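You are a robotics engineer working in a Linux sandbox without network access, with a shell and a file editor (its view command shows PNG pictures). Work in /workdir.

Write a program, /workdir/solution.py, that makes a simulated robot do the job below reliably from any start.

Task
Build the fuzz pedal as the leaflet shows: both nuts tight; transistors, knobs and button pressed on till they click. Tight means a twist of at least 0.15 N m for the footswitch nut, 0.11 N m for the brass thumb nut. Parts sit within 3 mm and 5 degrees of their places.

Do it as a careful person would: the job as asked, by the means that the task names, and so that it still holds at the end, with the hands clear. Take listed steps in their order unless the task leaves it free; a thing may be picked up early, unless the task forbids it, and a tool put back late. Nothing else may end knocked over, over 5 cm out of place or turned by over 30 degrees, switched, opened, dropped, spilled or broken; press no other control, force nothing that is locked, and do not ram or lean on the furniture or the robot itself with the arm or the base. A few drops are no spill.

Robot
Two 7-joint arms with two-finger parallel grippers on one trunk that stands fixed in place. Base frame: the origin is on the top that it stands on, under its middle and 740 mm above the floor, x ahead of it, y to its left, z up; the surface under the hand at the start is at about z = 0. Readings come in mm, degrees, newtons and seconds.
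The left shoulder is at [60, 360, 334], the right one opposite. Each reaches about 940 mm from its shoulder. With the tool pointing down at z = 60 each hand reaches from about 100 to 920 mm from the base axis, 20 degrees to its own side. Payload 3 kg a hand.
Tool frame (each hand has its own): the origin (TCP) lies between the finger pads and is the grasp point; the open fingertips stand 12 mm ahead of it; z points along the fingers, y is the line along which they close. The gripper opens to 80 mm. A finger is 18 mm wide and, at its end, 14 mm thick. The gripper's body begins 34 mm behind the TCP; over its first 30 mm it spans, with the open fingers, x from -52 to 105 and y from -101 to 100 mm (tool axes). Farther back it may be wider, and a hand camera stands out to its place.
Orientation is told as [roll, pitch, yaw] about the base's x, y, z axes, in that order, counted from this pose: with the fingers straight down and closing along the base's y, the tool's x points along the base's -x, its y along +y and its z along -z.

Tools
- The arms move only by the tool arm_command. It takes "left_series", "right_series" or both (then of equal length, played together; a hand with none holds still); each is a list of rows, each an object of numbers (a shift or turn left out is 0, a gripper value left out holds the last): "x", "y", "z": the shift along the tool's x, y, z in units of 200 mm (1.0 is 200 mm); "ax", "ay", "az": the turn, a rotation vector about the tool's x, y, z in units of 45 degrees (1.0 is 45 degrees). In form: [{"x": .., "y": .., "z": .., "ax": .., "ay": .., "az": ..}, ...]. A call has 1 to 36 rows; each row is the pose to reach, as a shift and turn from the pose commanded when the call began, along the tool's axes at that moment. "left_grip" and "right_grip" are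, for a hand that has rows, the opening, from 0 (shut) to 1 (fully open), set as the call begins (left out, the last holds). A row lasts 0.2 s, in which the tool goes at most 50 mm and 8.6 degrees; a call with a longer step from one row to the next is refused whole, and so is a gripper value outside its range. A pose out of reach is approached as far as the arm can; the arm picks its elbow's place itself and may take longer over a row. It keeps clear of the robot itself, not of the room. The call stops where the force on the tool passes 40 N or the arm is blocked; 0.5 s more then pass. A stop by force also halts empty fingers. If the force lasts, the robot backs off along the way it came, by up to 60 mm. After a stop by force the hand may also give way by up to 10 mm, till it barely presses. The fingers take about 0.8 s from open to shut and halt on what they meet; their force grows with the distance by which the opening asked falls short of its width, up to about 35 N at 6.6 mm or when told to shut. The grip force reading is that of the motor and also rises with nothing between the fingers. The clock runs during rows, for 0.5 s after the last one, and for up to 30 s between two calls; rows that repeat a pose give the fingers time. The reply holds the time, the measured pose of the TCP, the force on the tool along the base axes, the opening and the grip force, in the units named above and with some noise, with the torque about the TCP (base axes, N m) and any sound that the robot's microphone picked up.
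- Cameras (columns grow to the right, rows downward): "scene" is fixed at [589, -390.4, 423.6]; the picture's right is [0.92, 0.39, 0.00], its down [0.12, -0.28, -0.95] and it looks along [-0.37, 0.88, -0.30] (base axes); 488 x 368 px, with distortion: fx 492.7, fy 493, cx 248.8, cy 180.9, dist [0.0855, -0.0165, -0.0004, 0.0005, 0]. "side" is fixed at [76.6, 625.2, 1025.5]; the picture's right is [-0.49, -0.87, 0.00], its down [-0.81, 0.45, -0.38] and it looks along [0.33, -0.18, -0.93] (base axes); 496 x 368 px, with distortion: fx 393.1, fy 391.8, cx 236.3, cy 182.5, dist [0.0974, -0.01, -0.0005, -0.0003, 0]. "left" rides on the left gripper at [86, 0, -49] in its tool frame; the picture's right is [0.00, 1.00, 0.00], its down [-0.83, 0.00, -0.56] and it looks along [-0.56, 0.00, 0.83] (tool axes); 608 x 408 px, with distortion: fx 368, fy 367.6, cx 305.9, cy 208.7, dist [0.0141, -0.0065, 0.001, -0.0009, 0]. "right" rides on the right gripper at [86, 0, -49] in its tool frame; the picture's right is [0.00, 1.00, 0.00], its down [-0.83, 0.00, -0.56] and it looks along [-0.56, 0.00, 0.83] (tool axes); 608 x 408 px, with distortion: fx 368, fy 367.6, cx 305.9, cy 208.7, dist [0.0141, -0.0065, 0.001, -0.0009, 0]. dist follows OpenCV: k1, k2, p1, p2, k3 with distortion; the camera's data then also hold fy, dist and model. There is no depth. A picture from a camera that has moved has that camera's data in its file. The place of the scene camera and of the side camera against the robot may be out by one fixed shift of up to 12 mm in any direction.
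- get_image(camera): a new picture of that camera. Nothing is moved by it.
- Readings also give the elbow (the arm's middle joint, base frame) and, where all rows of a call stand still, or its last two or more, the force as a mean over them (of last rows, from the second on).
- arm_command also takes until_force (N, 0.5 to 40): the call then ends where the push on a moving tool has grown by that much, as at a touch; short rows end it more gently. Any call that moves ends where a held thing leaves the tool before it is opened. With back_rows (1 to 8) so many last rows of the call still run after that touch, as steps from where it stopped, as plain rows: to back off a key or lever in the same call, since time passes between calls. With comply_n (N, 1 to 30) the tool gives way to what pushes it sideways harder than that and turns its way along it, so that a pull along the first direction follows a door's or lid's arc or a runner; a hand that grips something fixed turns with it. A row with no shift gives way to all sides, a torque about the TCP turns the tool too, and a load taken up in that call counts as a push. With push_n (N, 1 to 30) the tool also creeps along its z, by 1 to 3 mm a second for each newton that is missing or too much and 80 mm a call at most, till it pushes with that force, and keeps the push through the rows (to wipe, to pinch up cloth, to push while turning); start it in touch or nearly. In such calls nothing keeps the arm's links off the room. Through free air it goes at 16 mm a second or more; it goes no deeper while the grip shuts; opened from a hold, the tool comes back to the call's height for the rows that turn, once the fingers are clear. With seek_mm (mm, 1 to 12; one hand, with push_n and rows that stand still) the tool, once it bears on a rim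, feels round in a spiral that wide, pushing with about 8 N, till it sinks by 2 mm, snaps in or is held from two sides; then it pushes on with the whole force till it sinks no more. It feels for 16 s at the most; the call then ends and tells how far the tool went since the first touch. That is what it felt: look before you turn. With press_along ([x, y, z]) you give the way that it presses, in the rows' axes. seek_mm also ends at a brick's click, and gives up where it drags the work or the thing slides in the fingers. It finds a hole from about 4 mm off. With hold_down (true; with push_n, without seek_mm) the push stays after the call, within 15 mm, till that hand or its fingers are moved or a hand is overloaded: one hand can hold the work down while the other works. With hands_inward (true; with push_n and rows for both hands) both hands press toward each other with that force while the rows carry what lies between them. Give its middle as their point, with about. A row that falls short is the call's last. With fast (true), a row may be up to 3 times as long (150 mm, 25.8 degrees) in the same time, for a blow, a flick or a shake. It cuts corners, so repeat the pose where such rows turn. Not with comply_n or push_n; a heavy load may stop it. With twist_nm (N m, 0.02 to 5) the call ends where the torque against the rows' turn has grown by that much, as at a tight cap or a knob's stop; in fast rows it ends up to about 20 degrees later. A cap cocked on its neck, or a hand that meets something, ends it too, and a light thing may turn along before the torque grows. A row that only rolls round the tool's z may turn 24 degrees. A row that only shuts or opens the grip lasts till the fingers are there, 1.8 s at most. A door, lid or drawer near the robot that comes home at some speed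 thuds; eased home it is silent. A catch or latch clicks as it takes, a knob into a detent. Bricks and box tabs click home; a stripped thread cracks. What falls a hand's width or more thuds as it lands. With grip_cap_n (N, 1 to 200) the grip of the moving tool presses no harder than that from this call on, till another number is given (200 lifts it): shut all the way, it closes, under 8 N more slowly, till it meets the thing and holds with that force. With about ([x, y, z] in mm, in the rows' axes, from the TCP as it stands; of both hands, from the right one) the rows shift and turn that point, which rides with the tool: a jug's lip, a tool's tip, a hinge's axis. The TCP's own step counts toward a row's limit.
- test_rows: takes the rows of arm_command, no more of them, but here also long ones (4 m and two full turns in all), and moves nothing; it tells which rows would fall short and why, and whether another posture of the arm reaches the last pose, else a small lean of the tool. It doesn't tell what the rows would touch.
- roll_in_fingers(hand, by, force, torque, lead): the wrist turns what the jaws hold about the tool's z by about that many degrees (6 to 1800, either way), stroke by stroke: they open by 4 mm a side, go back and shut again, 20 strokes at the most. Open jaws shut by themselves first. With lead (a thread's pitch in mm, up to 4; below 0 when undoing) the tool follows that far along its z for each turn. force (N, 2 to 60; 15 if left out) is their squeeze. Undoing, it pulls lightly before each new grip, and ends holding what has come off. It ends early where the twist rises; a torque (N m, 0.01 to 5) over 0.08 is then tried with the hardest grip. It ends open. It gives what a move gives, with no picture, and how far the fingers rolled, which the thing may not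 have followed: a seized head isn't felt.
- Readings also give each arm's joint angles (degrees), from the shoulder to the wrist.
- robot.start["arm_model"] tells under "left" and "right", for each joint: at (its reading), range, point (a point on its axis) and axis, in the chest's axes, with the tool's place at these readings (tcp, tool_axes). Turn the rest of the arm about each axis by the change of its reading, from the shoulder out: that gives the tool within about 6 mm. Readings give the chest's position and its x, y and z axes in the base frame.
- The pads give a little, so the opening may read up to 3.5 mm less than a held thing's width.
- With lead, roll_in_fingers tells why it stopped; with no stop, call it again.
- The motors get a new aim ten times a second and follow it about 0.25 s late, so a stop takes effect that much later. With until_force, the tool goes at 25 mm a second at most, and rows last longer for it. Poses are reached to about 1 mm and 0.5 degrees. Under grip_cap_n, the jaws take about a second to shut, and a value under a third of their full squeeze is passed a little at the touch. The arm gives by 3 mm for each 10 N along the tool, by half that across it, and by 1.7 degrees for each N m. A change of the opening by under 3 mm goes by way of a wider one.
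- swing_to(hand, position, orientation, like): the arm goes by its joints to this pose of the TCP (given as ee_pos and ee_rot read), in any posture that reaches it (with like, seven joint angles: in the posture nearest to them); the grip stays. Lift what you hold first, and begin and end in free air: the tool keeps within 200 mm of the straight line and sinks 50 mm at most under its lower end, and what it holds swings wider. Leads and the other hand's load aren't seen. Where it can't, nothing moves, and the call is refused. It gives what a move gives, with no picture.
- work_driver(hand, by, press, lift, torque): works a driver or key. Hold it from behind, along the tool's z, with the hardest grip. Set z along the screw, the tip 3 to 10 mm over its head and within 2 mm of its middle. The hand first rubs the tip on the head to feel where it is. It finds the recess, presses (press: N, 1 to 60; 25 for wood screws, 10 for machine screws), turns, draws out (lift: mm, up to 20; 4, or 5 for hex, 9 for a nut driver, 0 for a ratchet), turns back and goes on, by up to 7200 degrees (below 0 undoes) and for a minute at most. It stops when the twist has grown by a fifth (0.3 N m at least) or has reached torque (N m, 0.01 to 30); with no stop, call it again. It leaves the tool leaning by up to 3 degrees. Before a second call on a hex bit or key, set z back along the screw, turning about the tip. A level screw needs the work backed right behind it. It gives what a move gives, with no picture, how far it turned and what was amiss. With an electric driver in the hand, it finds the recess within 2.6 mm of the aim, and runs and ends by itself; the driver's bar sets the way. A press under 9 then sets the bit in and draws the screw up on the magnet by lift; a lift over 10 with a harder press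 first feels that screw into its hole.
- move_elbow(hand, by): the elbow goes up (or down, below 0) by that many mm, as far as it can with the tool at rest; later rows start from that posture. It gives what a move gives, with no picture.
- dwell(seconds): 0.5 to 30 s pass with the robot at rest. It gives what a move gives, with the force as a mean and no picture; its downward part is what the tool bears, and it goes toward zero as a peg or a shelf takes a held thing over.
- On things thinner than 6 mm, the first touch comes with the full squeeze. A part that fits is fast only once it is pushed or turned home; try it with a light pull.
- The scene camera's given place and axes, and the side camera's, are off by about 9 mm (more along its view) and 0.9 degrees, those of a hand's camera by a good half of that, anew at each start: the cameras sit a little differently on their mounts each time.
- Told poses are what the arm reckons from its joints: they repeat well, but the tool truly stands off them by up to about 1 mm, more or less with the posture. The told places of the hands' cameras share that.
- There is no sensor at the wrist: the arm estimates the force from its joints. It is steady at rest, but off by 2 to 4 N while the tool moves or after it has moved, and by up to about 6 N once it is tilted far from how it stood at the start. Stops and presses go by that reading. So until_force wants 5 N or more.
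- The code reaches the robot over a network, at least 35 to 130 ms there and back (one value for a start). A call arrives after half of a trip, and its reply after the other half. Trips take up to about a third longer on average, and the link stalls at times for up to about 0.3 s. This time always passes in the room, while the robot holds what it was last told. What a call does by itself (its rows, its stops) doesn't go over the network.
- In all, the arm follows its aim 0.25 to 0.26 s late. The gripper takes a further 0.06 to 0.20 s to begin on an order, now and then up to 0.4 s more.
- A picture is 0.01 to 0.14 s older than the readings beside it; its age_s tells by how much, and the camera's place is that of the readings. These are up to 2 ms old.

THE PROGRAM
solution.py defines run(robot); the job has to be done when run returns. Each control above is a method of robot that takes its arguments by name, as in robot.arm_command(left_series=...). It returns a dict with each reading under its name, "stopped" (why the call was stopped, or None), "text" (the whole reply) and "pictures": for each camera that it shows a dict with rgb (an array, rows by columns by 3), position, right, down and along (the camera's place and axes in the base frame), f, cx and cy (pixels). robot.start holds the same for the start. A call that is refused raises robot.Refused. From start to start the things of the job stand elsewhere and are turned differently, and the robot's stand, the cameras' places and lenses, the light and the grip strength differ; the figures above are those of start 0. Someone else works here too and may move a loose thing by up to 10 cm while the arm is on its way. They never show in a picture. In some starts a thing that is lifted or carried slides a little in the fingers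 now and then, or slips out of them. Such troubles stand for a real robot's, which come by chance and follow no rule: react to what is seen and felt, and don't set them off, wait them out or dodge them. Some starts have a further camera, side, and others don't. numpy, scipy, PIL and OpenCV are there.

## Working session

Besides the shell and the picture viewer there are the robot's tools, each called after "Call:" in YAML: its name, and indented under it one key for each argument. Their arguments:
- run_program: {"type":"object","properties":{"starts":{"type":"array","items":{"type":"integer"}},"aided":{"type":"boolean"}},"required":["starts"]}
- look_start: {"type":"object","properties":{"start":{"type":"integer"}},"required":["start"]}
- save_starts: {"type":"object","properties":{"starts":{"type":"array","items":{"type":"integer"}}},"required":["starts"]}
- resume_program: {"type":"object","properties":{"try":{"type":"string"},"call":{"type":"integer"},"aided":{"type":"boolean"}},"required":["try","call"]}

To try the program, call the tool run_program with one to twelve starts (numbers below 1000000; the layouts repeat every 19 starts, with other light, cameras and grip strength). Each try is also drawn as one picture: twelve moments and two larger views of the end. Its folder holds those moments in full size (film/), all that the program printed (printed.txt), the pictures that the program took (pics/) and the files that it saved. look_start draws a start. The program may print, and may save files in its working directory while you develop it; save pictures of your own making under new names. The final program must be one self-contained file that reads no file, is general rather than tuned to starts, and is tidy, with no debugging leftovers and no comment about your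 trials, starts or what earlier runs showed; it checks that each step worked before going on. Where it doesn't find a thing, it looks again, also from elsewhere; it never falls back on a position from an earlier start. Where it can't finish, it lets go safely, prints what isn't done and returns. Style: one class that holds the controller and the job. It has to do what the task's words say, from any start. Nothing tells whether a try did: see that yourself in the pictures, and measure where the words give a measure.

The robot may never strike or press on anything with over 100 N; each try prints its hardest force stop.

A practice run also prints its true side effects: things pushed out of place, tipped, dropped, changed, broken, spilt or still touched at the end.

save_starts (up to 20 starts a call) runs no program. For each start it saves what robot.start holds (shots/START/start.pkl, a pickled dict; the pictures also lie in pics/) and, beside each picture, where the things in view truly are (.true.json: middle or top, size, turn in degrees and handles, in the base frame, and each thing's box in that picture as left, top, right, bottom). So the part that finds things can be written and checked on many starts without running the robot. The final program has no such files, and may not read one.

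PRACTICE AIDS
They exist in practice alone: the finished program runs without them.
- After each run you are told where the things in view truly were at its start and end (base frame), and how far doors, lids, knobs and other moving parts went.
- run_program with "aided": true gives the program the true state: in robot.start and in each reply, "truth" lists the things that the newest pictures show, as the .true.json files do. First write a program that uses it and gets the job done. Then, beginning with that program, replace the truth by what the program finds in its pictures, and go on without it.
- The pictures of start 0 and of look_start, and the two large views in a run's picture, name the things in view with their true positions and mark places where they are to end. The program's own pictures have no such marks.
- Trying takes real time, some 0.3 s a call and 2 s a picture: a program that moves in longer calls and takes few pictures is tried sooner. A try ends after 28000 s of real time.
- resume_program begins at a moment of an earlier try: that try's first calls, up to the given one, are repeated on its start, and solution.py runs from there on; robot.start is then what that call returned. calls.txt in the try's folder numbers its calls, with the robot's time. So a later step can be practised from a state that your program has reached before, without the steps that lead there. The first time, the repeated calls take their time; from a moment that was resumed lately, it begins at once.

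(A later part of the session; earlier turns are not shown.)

```bash
cd /workdir && cat src/20_arm.py; cat dev/off.py
```

```text
    # ---------------------------------------------------------------- kinematics

    def make_arm(self, hand):
        model = self.robot.start['arm_model'][hand]
        side = -1 if hand == 'left' else 1
        sign = np.array([side, 1, side, -1, side, -1, side])
        zero = np.array([0, 0, 0, 0, 0, 180, 45 * side])
        limits = np.sort(np.radians(np.array(model['range']) * sign[:, None] + zero[:, None]), axis=1)
        arm = SimpleNamespace(
            name=hand, sign=sign, zero=zero, low=limits[:, 0], high=limits[:, 1],
            shoulder=np.add(model['point'][0], self.robot.start['chest position']),
            flange=frame(z=WRIST_TO_TCP), calibrated=False, load=None, roadmap=None, refused=[],
            parked=PARKED + np.radians(zero) * (np.arange(7) == 6))
        arm.low[4], arm.high[4], arm.high[5] = np.radians([-135, 135, 195])
        self.note(self.robot.start, arm)
        arm.flange = frame(z=WRIST_TO_TCP, yaw=45 * round(heading(inverse(self.links(arm, arm.q)[0, 7]) @ arm.pose) / 45))
        arm.aim, arm.camera = arm.pose, inverse(arm.pose) @ self.camera_pose(self.robot.start['pictures'][hand])
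        return arm

    @staticmethod
    def links(arm, postures):
        """The frames of the seven links and of the tool, for each posture."""
        postures = np.atleast_2d(postures)
        frames = np.zeros((len(postures), 8, 4, 4))
        pose = np.eye(4)
        pose[:3, 3] = arm.shoulder
        for joint, (along, twist, up) in enumerate(LINKS):
            c, s = np.cos(postures[:, joint]), np.sin(postures[:, joint])
            ct, st = np.cos(np.radians(twist)), np.sin(np.radians(twist))
            step = np.zeros((len(postures), 4, 4))
            step[:, :3, 0] = np.c_[c, s * ct, s * st]
            step[:, :3, 1] = np.c_[-s, c * ct, c * st]
            step[:, :3, 2] = 0, -st, ct
            step[:, :, 3] = along, -st * up, ct * up, 1
            pose = frames[:, joint] = pose @ step
        frames[:, 7] = pose @ arm.flange
        return frames

    @staticmethod
    def postures(arm, poses, step=5):
        """All postures that give the tool poses, by the last joint's angle, and the pose that each one gives."""
        last = np.arange(arm.low[6] + 0.05, arm.high[6], np.radians(step))
        index = np.repeat(np.arange(len(poses)), len(last))
        q7 = np.tile(last, len(poses))[:, None]
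        hub = (np.asarray(poses) @ inverse(arm.flange))[index]
        x6 = hub[:, :3, 0] * np.cos(q7) - hub[:, :3, 1] * np.sin(q7)
        y6 = -hub[:, :3, 2]
        z6 = np.cross(x6, y6)
        reach = hub[:, :3, 3] - LINKS[6][0] * x6 - arm.shoulder
        bend, upper, fore = LINKS[3][0], LINKS[2][2], LINKS[4][2]
        a, b = np.hypot(upper, bend), np.hypot(fore, bend)
        found = []

        def dot(u, v):
            return (u * v).sum(1, keepdims=True)

        with np.errstate(invalid='ignore', divide='ignore'):
            q4 = np.arccos((a * a + b * b - dot(reach, reach)) / (2 * a * b))
            q4 += np.arctan2(upper, bend) + np.arctan2(fore, bend) - 2 * np.pi
            across = bend * (np.cos(q4) - 1) + upper * np.sin(q4)
            along = fore - bend * np.sin(q4) + upper * np.cos(q4)
            spread = np.arccos(along / np.hypot(dot(reach, x6), dot(reach, y6)))
            for wrist in BOTH:
                q6 = (np.arctan2(dot(reach, x6), dot(reach, y6)) + wrist * spread + 1) % (2 * np.pi) - 1
                z5 = x6 * np.sin(q6) + y6 * np.cos(q6)
                x4 = (reach - along * z5) / across
                q5 = np.arctan2(dot(x4, z6), dot(x4, x6 * np.cos(q6) - y6 * np.sin(q6)))
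                z3, x3 = x4 * np.sin(q4) + z5 * np.cos(q4), x4 * np.cos(q4) - z5 * np.sin(q4)
                for lean in BOTH:
                    q1, q2 = np.arctan2(lean * z3[:, 1:2], lean * z3[:, :1]), lean * np.arccos(z3[:, 2:])
                    x2 = np.c_[np.cos(q1) * np.cos(q2), np.sin(q1) * np.cos(q2), -np.sin(q2)]
                    q3 = np.arctan2(x3[:, 1:2] * np.cos(q1) - x3[:, :1] * np.sin(q1), dot(x3, x2))
                    found.append(np.c_[q1, q2, q3, q4, q5, q6, q7])
        found, index = np.vstack(found), np.tile(index, 4)
        valid = ((found > arm.low + 0.04) & (found < arm.high - 0.04)).all(1)
        return found[valid], index[valid]

    def follow(self, arm, postures, poses):
        """The postures that the arm takes on a short straight move to the poses, and whether it gets there."""
        postures = np.atleast_2d(postures).copy()
        for _ in range(10):
            frames = self.links(arm, postures)
            tool = frames[:, 7]
            turn = Rotation.from_matrix(poses[..., :3, :3] @ tool[:, :3, :3].transpose(0, 2, 1)).as_rotvec()
            error = np.c_[(poses[..., :3, 3] - tool[:, :3, 3]) / 300, turn]
            axes = frames[:, :7, :3, 2]
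            rates = np.concatenate([np.cross(axes, tool[:, None, :3, 3] - frames[:, :7, :3, 3]) / 300, axes], 2)
            step = rates @ np.linalg.solve(rates.transpose(0, 2, 1) @ rates + 1e-4 * np.eye(6), error[..., None])
            step = step[..., 0] * np.minimum(1, 0.3 / (np.abs(step).max(1) + 1e-9))
            postures += step
            if np.abs(error).max() < 1e-3:
                break
        inside = ((postures > arm.low + 0.015) & (postures < arm.high - 0.015)).all(1)
        return postures, inside & (np.abs(error).max(1) < 3e-3)

    def balls(self, arm, postures):
        frames = self.links(arm, postures)[:, BALLS[:, 0].astype(int)]
        return (frames[..., :3, :3] @ BALLS[:, 1:4, None])[..., 0] + frames[..., :3, 3]

    # ---------------------------------------------------------------- clearances

    def room_gap(self, points):
        """Distance of points from the walls, the leaflets, the mast and the feet of both arms."""
        x, y, z = np.moveaxis(points, -1, 0)
        u, v, _ = np.moveaxis(carry(inverse(self.leaflet), points), -1, 0)
        gaps = [self.wall - y, y + 540, self.leaflet[0, 3] + 205 - x,
                solid(z * np.sin(LEAFLET_LEAN) - u * np.cos(LEAFLET_LEAN), v - 210, z - 268),
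                solid(np.hypot(x, y) - 50, z - 70), solid(np.abs(x + 24) - 96, np.abs(y) - 28, np.abs(z - 92) - 16),
                np.hypot(x + 15 + 0.1 * z, y) - 28]
        for arm in self.arms:
            ahead, aside = x - arm.shoulder[0], y - arm.shoulder[1]
            gaps.append(solid(np.hypot(ahead - np.clip(ahead, -90, 0), aside) - 73 + 0.08 * z.clip(0, 140), z - 140))
            gaps.append(solid(np.abs(ahead + 70) - 88, np.abs(aside) - 94, z - 22))
        return np.min(gaps, 0)

    def tool_gap(self, poses, load=None):
        """The least distance of the hand and its load from the room, and from the zone that the robot keeps free."""
        hand = BALLS[BALLS[:, 0] == 7]
        marks = carry(poses, KEEP_OFF[:, :3])
        gaps = self.room_gap(carry(poses, hand[:, 1:4])) - hand[:, 4]
        gaps[:, -1] += 10
        gaps = [gaps] + [length(marks[..., :2] - arm.shoulder[:2] * (1.07, 0.983)) - KEEP_OFF[:, 3] + 2 for arm in self.arms]
        if load:
            gaps.append(self.room_gap(carry(poses @ load.grip, self.cloud(load.kind, 25))) + 8)
        return np.hstack(gaps).min(1)

    def arm_gap(self, arm, postures, beside=None):
        """The least distance of the arm from the room and the robot; the other arm is parked unless its posture is given."""
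        postures = np.atleast_2d(postures)
        balls, radius = self.balls(arm, postures), BALLS[:, 4]
        other, limb = self.other(arm), (BALLS[:, 0] > 0) & (BALLS[:, 0] < 7)
        gap = (np.minimum(self.room_gap(balls[:, limb]), balls[:, limb, 2] - 25) - radius[limb]).min(1)
        folded = np.degrees(postures[:, 3] - 0.3 * postures[:, 4]) + 179
        gap = np.min([gap, self.wall - 60 - balls[:, 0, 1], 5 + 6 * folded], 0)
        for mine, theirs, sizes in ((OUTER_BALLS, balls[:, INNER_BALLS], radius[INNER_BALLS] + 8),
                                    (slice(4, None), self.balls(other, other.parked if beside is None else beside), radius + 5)):
            own = balls[:, mine]
            square = (own ** 2).sum(2)[:, :, None] + (theirs ** 2).sum(2)[:, None] - 2 * own @ theirs.transpose(0, 2, 1)
            gap = np.minimum(gap, (np.sqrt(square.clip(0)) - radius[mine, None] - sizes).min((1, 2)))
        return np.minimum(gap, self.tool_gap(self.links(arm, postures)[:, 7], arm.load))

    def lowest(self, arm, poses):
        """The height of the lowest point of the hand and its load, at one or more tool poses."""
        points = self.hand_corners(arm.gap)
        if arm.load:
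            points = np.vstack([points, carry(arm.load.grip, self.cloud(arm.load.kind, 25))])
        return carry(poses, points)[..., 2].min(-1)

    def cloud(self, kind, step=3.0):
        """Points on a part's edges and sides and, for the cover, on its top."""
        solids = SHAPES[kind] + [rim(x, y, 2 * a, z) for form, x, y, a, _, low, high in SHAPES[kind] if form == 'cylinder'
                                 for z in np.arange(low + 2 * step, high, 2 * step)]
        if kind == 'cover':
            solids.append(box(0, 0, 140, 20, 43, 43))
        return self.edges(solids, step)[:, :3]

    @staticmethod
    def hand_corners(opening):
        return np.vstack([HAND_CORNERS] + [(x, side * (opening / 2 + 14), 12) for x in (-9, 9) for side in BOTH])

    def hand_gap(self, poses, opening, things):
        """For each tool pose, how near the hand is to the things; below zero if it meets the table or the guitar."""
        poses, half = np.asarray(poses), opening / 2
        _, y, z = np.moveaxis(carry(poses, self.hand_corners(opening)), -1, 0)
        z[:, :-4] -= GUITAR_HEIGHT * (y[:, :-4] < self.wall - WORK_WIDTH - 10)
        gaps = np.where(z.min(1) > 0.8, 100.0, -1.0)
        for thing in things:
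            near = (length(thing.pose[:3, 3] - poses[:, :3, 3]) < 300) & (gaps > 0)
            points = carry(thing.pose, self.cloud(thing.kind))
            x, y, z = np.moveaxis((points - poses[near, None, :3, 3]) @ poses[near, :3, :3], -1, 0)
            y = np.abs(y)
            parts = [solid(np.abs(x) - 9, np.abs(y - half - 7) - 7, z - 12), solid(np.abs(x) - 32, y - 102, z + 34),
                     solid(np.abs(x) - 11, np.abs(y - half - 15) - 11, z + 10), solid(np.abs(x - 26) - 78, y - 22, z + 46),
                     solid(np.hypot(x, y) - 58, z + 110)]
            gaps[near] = np.minimum(gaps[near], np.min(parts, (0, 2)))
        return gaps

    def other(self, arm):
        return self.arms[arm is self.arms[0]]

    @staticmethod
    def idle(arm):
        return np.abs(arm.q - arm.parked).max() < 0.3

    # ---------------------------------------------------------------- moving

    @staticmethod
    def note(reply, arm):
        roll, pitch, yaw = reply[arm.name + '_ee_rot']
        arm.pose = frame(*reply[arm.name + '_ee_pos'], yaw, pitch, roll) @ DOWN
        arm.q = np.radians(np.array(reply[arm.name + '_joint angles']) * arm.sign + arm.zero)
        arm.gap = reply[arm.name + '_finger_gap']
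        arm.force = np.array(reply[arm.name + '_force'])
        arm.twist = reply[arm.name + '_wrist_torque'][2]

    def call(self, control, **arguments):
        reply = getattr(self.robot, control)(**arguments)
        for arm in self.arms:
            self.note(reply, arm)
        return reply

    def foresee(self, arm, changes):
        """A setback if the arm, which picks its own posture on a straight move, would then touch something."""
        postures = [arm.q]
        for change in changes:
            postures.append(self.follow(arm, postures[-1], arm.aim @ nudge(change))[0][0])
        gaps = self.arm_gap(arm, postures, self.other(arm).q)
        if gaps.min() < min(-10, gaps[0] - 3):
            self.trace('foreseen', gaps, np.degrees(arm.q).round())
            arm.refused.append(arm.q)
            raise RuntimeError('the arm has no room for a move')

    def send(self, arm, changes, opening=None, **options):
        """Play rows of shifts and turns; the reply tells whether they were stopped."""
        self.foresee(arm, changes)
        options[arm.name + '_series'] = [dict(zip(('x', 'y', 'z', 'ax', 'ay', 'az'), row.tolist()))
                                         for row in np.array(changes) / np.repeat([200, 45], 3)]
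        if opening is not None:
            options[arm.name + '_grip'] = float(np.clip(opening / 80, 0, 1))
        reply = self.call('arm_command', **options)
        arm.aim = arm.pose if reply['stopped'] or 'out of reach' in reply['text'] else arm.aim @ nudge(changes[-1])
        self.check_load(arm, reply)
        if reply['stopped'] and not options.keys() & {'until_force', 'twist_nm'}:
            raise RuntimeError('the hand was stopped on its way')
        return reply

    def check_load(self, arm, reply):
        if arm.load and (arm.gap < arm.load.width - 3 or 'left the tool' in str(reply['stopped'])):
            thing, arm.load = arm.load, None
            self.lose(thing, arm.pose[:3, 3])
            raise RuntimeError(f'the {thing.kind} slipped out of the fingers')

    def move(self, arm, *poses, step=35.0, opening=None, **options):
        """Take the tool straight to one pose after the other."""
        rows = [np.zeros(6)]
        for pose in poses:
            leg = offset(arm.aim, pose) - rows[-1]
            count = int(np.clip(np.ceil(max(length(leg[:3]) / step, length(leg[3:]) / 7)), 1, 36 // len(poses)))
            rows += list(rows[-1] + np.linspace(0, 1, count + 1)[1:, None] * leg)
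        return self.send(arm, rows[1:] or rows, opening, **options)

    def roll(self, arm, angle, opening=None, push=0.0, step=23.0, **options):
        """Set the fingers, then roll the tool about its own axis, pushed so much farther along it."""
        angles = np.linspace(0, angle, int(abs(angle) / step) + 2)
        rows = [FIXED] + [(0, 0, push * (1 + abs(turn) / 600), 0, 0, turn) for turn in angles]
        return self.send(arm, rows, opening, **options)

    def settle(self, arm, pose):
        """Go to a pose in free air and take out what the arm is then still off by."""
        reply = self.move(arm, pose)
        for _ in range(2):
            error = offset(arm.pose, pose)
            if reply['stopped'] or length(error[:2]) < 0.6 and abs(error[2]) < 1.5 and length(error[3:]) < 0.5:
                break
            reply = self.move(arm, arm.aim @ nudge(error))
        return reply

    @staticmethod
    def allowed(arm, postures):
        """Which postures are not like one to which the robot refused to swing."""
        return np.all([np.abs(postures - old).max(1) > 0.35 for old in arm.refused] + [np.ones(len(postures))], 0)

    def route(self, arm, goal):
        """Postures by which the arm can swing to the goal, clear of everything, or None."""
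        def gaps(postures):
            heights = self.lowest(arm, self.links(arm, postures)[:, 7])
            return np.minimum(self.arm_gap(arm, postures, self.other(arm).q), heights - TRAVEL_FLOOR + 20)

        ends = np.array([arm.q, goal])
        margin = min(20.0, gaps(ends).min() - 2)
        if arm.roadmap is None:
            random = np.random.default_rng(0)
            side = np.sign(arm.shoulder[1])
            poses = [frame(x, y * side, z, yaw) @ DOWN for x, y, z, yaw in
                     random.uniform([150, -100, 200, -180], [560, 480, 620, 180], (400, 4))]
            arm.roadmap = random.permutation(self.postures(arm, poses, 25)[0])[:900]
        tools = self.links(arm, ends)[:, 7]
        nodes = [arm.parked[None], arm.roadmap]
        for shift in ((0, 0, 30), (0, 0, 60), (0, 0, 130), (60, 0, 100), (-50, 0, 100), (60, -60, 100), (60, 60, 100)):
            lifted, reached = self.follow(arm, ends, frame(*shift) @ tools)
            nodes.append(lifted[reached])
        nodes = np.vstack(nodes)
        nodes = np.vstack([ends, nodes[(gaps(nodes) > 25) & self.allowed(arm, nodes)]])
        weights = np.array([1.5, 1.5, 1.5, 1.2, 1, 1, 0.5])
        remaining = length((nodes - goal) * weights)
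        tolls = 0.3 + bool(arm.load) * (self.links(arm, nodes)[:, 7, 2, 3] - tools[:, 2, 3].max()).clip(0) / 100
        queue, parents = [(0.0, 0.0, 0, 0)], {}
        for _ in range(4000):
            if not queue:
                break
            _, cost, node, parent = heapq.heappop(queue)
            if node in parents:
                continue
            count = int(np.abs(nodes[node] - nodes[parent]).max() / 0.05) + 2
            leg = np.linspace(nodes[parent], nodes[node], count)
            near = np.minimum(length(leg - ends[0]), length(leg - ends[1]))
            if node and (gaps(leg) < np.minimum(20, margin + 30 * near)).any():
                continue
            parents[node] = parent
            if node == 1:
                path = [1]
                while path[0]:
                    path.insert(0, parents[path[0]])
                return nodes[path]
            costs = cost + length((nodes - nodes[node]) * weights) + tolls
            for after in np.r_[1, np.argsort(costs + remaining)[:30], np.argsort(costs)[:30]]:
                heapq.heappush(queue, (costs[after] + 1.5 * remaining[after], costs[after], after, node))
        return None

    def swing(self, arm, start, end):
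        """Swing along one leg of a route, in halves where need be; False if the arm did not get to its end."""
        track = self.links(arm, np.linspace(start, end, 9))[:, 7]
        bow = track[:, :3, 3] - np.linspace(track[0, :3, 3], track[-1, :3, 3], 9)
        angles = Rotation.from_matrix((track[-1] @ DOWN)[:3, :3]).as_euler('xyz', degrees=True)
        reply = None
        if length(bow).max() < 120 and track[:, 2, 3].min() > track[[0, -1], 2, 3].min() - 30:
            try:
                reply = self.call('swing_to', hand=arm.name, position=track[-1, :3, 3].tolist(),
                                  orientation=angles.tolist(), like=((np.degrees(end) - arm.zero) * arm.sign).tolist())
            except self.robot.Refused as refusal:
                self.trace('swing refused', refusal, arm, np.degrees(arm.q).round(1).tolist(), np.degrees(end).round(1).tolist())
        if reply is None:
            middle = (start + end) / 2
            return np.abs(end - start).max() > 0.3 and self.swing(arm, start, middle) and self.swing(arm, middle, end)
        there = not reply['stopped'] and length(offset(arm.pose, track[-1])[:3]) < 8
        self.trace('swing', arm, end, there)
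        arm.aim = track[-1] if there else arm.pose
        self.check_load(arm, reply)
        return there

    def travel(self, arm, goal):
        """Park the other arm and swing to a posture; False if there is no way."""
        other = self.other(arm)
        if goal is not arm.parked and not self.idle(other) and not self.travel(other, other.parked):
            return False
        for _ in range(3):
            if np.abs(arm.q - goal).max() < 0.01:
                return True
            path = self.route(arm, goal)
            if path is None:
                break
            missed = next((end for start, end in zip(path, path[1:]) if not self.swing(arm, start, end)), None)
            if missed is None:
                return True
            if (missed == goal).all():
                break
            arm.refused.append(missed)
        arm.refused.append(goal)
        return False

    def options(self, arm, poses, rise=0.0, margin=5.0, start=None):
        """The best posture for each tool pose that the arm can take and also reach from `rise` above it.

        Gives (cost, index of the pose, posture above it), cheapest first. Postures like `start` are cheaper.
        """
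        poses = np.reshape(poses, (-1, 4, 4))
        free = np.flatnonzero(self.tool_gap(poses) > margin) if len(poses) else []
        if not len(free):
            return []
        low, index = self.postures(arm, poses[free], 5 if len(free) < 40 else 10)
        if not len(low):
            return []
        index = free[index]
        slack = np.minimum(low - arm.low, arm.high - low)
        cost = (np.clip(0.45 - slack, 0, None) ** 2).sum(1) * 25 + 0.25 * (low[:, [2, 4]] ** 2).sum(1)
        cost += 8 * np.clip(low[:, 3] + 0.8, 0, None) + self.whim * self.random.random(len(poses))[index]
        cost += 0.12 * length(low - arm.q) if start is None else 0.6 * length((low - start) * (1, 1, 1, 1, 1, 1, 0.3))
        gap = np.concatenate([self.arm_gap(arm, low[first:first + 500]) for first in range(0, len(low), 500)])
        cost += ((45 - gap).clip(0) / 20) ** 2 + ((15 - gap).clip(0) / 4) ** 2
        order = np.lexsort((cost, index))
        order = order[gap[order] > margin]
        order = order[np.arange(len(order)) - np.searchsorted(index[order], index[order]) < 8]
        high, index, cost = low[order], index[order], cost[order]
        for share in (0.5, 1) if rise and len(order) else ():
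            high, reached = self.follow(arm, high, above(poses[index], rise * share))
            cost = np.where(reached & (self.arm_gap(arm, high) > margin), cost, np.inf)
        best, usable = {}, np.flatnonzero(np.isfinite(cost) & self.allowed(arm, high))
        for i in usable[np.argsort(cost[usable])]:
            best.setdefault(index[i], (cost[i], index[i], high[i]))
        return list(best.values())
import pickle,glob,sys,time,json
exec(''.join(open(f).read() for f in sorted(glob.glob('/workdir/src/*.py'))))
exec(open('/workdir/dev/truth.py').read())
np.set_printoptions(suppress=True, precision=2, linewidth=200)
KIND={'pedal base':'base','pedal battery':'battery','fuzz circuit board':'board','spacer':'spacer','footswitch':'footswitch','pedal cover':'cover','transistor':'transistor','pedal knob':'knob','footswitch nut':'footswitch nut','brass thumb nut':'thumb nut','footswitch button':'button'}
def builder(start):
    class R: Refused=KeyError
    R.start=pickle.load(open(f'/workdir/shots/{start%19}/start.pkl','rb'))
    return PedalBuilder(R)
def overlay(b,view,things,zoom=2,crop=None):
    im=cv2.resize(np.clip(view.raw if hasattr(view,'raw') else view.rgb,0,255).astype(np.uint8)[...,::-1].copy(),None,fx=zoom,fy=zoom,interpolation=cv2.INTER_CUBIC)
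    allp=[]
    for t in things:
        P,uv,n=b.outline(view,t)
        if len(P)<2: continue
        d,w=b.nearest_edges(view,uv,n,1.5); allp.append(uv)
        for p,a,c in zip((uv+.5)*zoom-.5,d,w): cv2.circle(im,(int(round(p[0])),int(round(p[1]))),1 if zoom>1.5 else 0,(255,0,255) if c>.3 and abs(a)<.9 else (255,255,0),-1)
    if crop:
        c=(np.vstack(allp).min(0)+np.vstack(allp).max(0))/2*zoom if allp else (300*zoom,200*zoom)
        im=cv2.getRectSubPix(im,crop,(float(int(c[0]))+.5,float(int(c[1]))+.5))
    return im
def sheet(T,cols,out='/workdir/pics/s.png'):
    T=list(T)
    while len(T)%cols: T.append(T[0]*0)
    cv2.imwrite(out,np.vstack([np.hstack(T[r:r+cols]) for r in range(0,len(T),cols)]))
def shot(b,run,i):
    d=pickle.load(open(glob.glob(f'/workdir/runs/{run}*/shot_{i:03d}.pkl')[0],'rb'))
    arm=b.arms[d['arm']=='right']; arm.pose=d['pose']; arm.gap=d['gap']; arm.camera=d['camera']
    b.things=[SimpleNamespace(**t) for t in d['things']]; arm.load=None
    for t,l in zip(b.things,d['load']):
        if l: arm.load=t; t.pose=arm.pose@t.grip
    v=b.make_view(arm,d['pic']); v.raw=d['pic']['rgb']; v.truth=d['truth']; return v
def world(start):
    b=builder(start); T=truth(start); s=start%19; b.things=[]
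    for d in sorted(glob.glob('/workdir/runs/02[78]_start*/survey.pkl')):
        if int(d.split('start')[1].split('/')[0])%19==s:
            T=T+[t for t in pickle.load(open(d,'rb'))['truth'] if not any(u['name']==t['name'] and length(np.subtract(u['centre'],t['centre']))<8 for u in T)]
    b.wall={2:648,17:648,0:848,18:848}.get(s,548)
    for t in T:
        if t['name']=='pedal leaflet': b.leaflet=frame(*t['centre'][:2],0,t['yaw']+90)@frame(-96.5)
        if t['name'] in KIND: b.things.append(SimpleNamespace(kind=KIND[t['name']],pose=frame(t['centre'][0],t['centre'][1],0,t['yaw']+90),seat=None,near=None,misfits=0))
    b.things.sort(key=lambda t:t.kind!='base'); b.things[0].seat=np.eye(4)
    b.things+=[SimpleNamespace(kind=k,pose=frame(x,b.wall-684),seat=None) for k,x in zip(STRANGERS,(235,300,365,436))]
    if s==0: b.leaflet=frame(513,568,0,1)
    if s==2: b.leaflet=frame(525,270.5,0,0)
    for a in b.arms: a.calibrated=True
    return b
SEATS=[('battery',30,0,6),('board',27.5,0,26),('transistor',10,13.5,27.65),('transistor',10,-13.5,27.65),('spacer',-14,0,27.65),('spacer',70,0,27.65),('footswitch',-62,0,18),('cover',0,0,6),('thumb nut',70,0,49),('footswitch nut',-62,0,49),('knob',38,14.5,50),('knob',38,-14.5,50),('button',-62,0,60)]
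def survey_data(start):
    d=glob.glob(f'/workdir/runs/*_start{start}/survey.pkl')[-1][:-11]; S=pickle.load(open(d+'/survey.pkl','rb'))
    class R: Refused=KeyError
    R.start=pickle.load(open(d+'/start.pkl','rb')); b=PedalBuilder(R); b.wall,b.leaflet=S['wall'],S['leaflet']; views=[]
    b.cams0=[a.camera for a in b.arms]
    for f in sorted(glob.glob(d+'/shot_*.pkl'))[:S['n']]:
        s=pickle.load(open(f,'rb')); arm=b.arms[s['arm']=='right']; arm.pose=s['pose']; arm.gap=s['gap']
        v=b.make_view(arm,s['pic']); v.raw=s['pic']['rgb']; views.append(v)
    for a,c,k in zip(b.arms,S['cams'],S['cal']): a.camera,a.calibrated=c,k
    K={**KIND,'control knob':'guitar knob','switch tip':'guitar switch tip'}
    b.true=[SimpleNamespace(kind=K[t['name']],pose=frame(*t['centre'][:2],0,t['yaw']+90)) for t in S['truth'] if t['name'] in K]
    b.all_true=S['truth']
    return b,views
```

```bash
cd /workdir && python dev/show.py 062_start136 4 1 0 0 2 4 6 10 11 12 13; cat dev/show.py
```

```text
exec(open('/workdir/dev/off.py').read())
# show.py run cols zoom overlay ids...
run=sys.argv[1]; b=builder(int(glob.glob(f'/workdir/runs/{run}*')[0].split('start')[1])); T=[]
ids=[]
for a in sys.argv[5:]: ids+=list(range(int(a.split('-')[0]),int(a.split('-')[-1])+1))
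for i in ids:
    v=shot(b,run,i); im=overlay(b,v,[t for t in b.things if t.pose is not None] if sys.argv[4]=="1" else [],float(sys.argv[3])); cv2.putText(im,str(i),(3,14),0,0.5,(0,255,255)); T.append(im)
sheet(T,int(sys.argv[2]))
```

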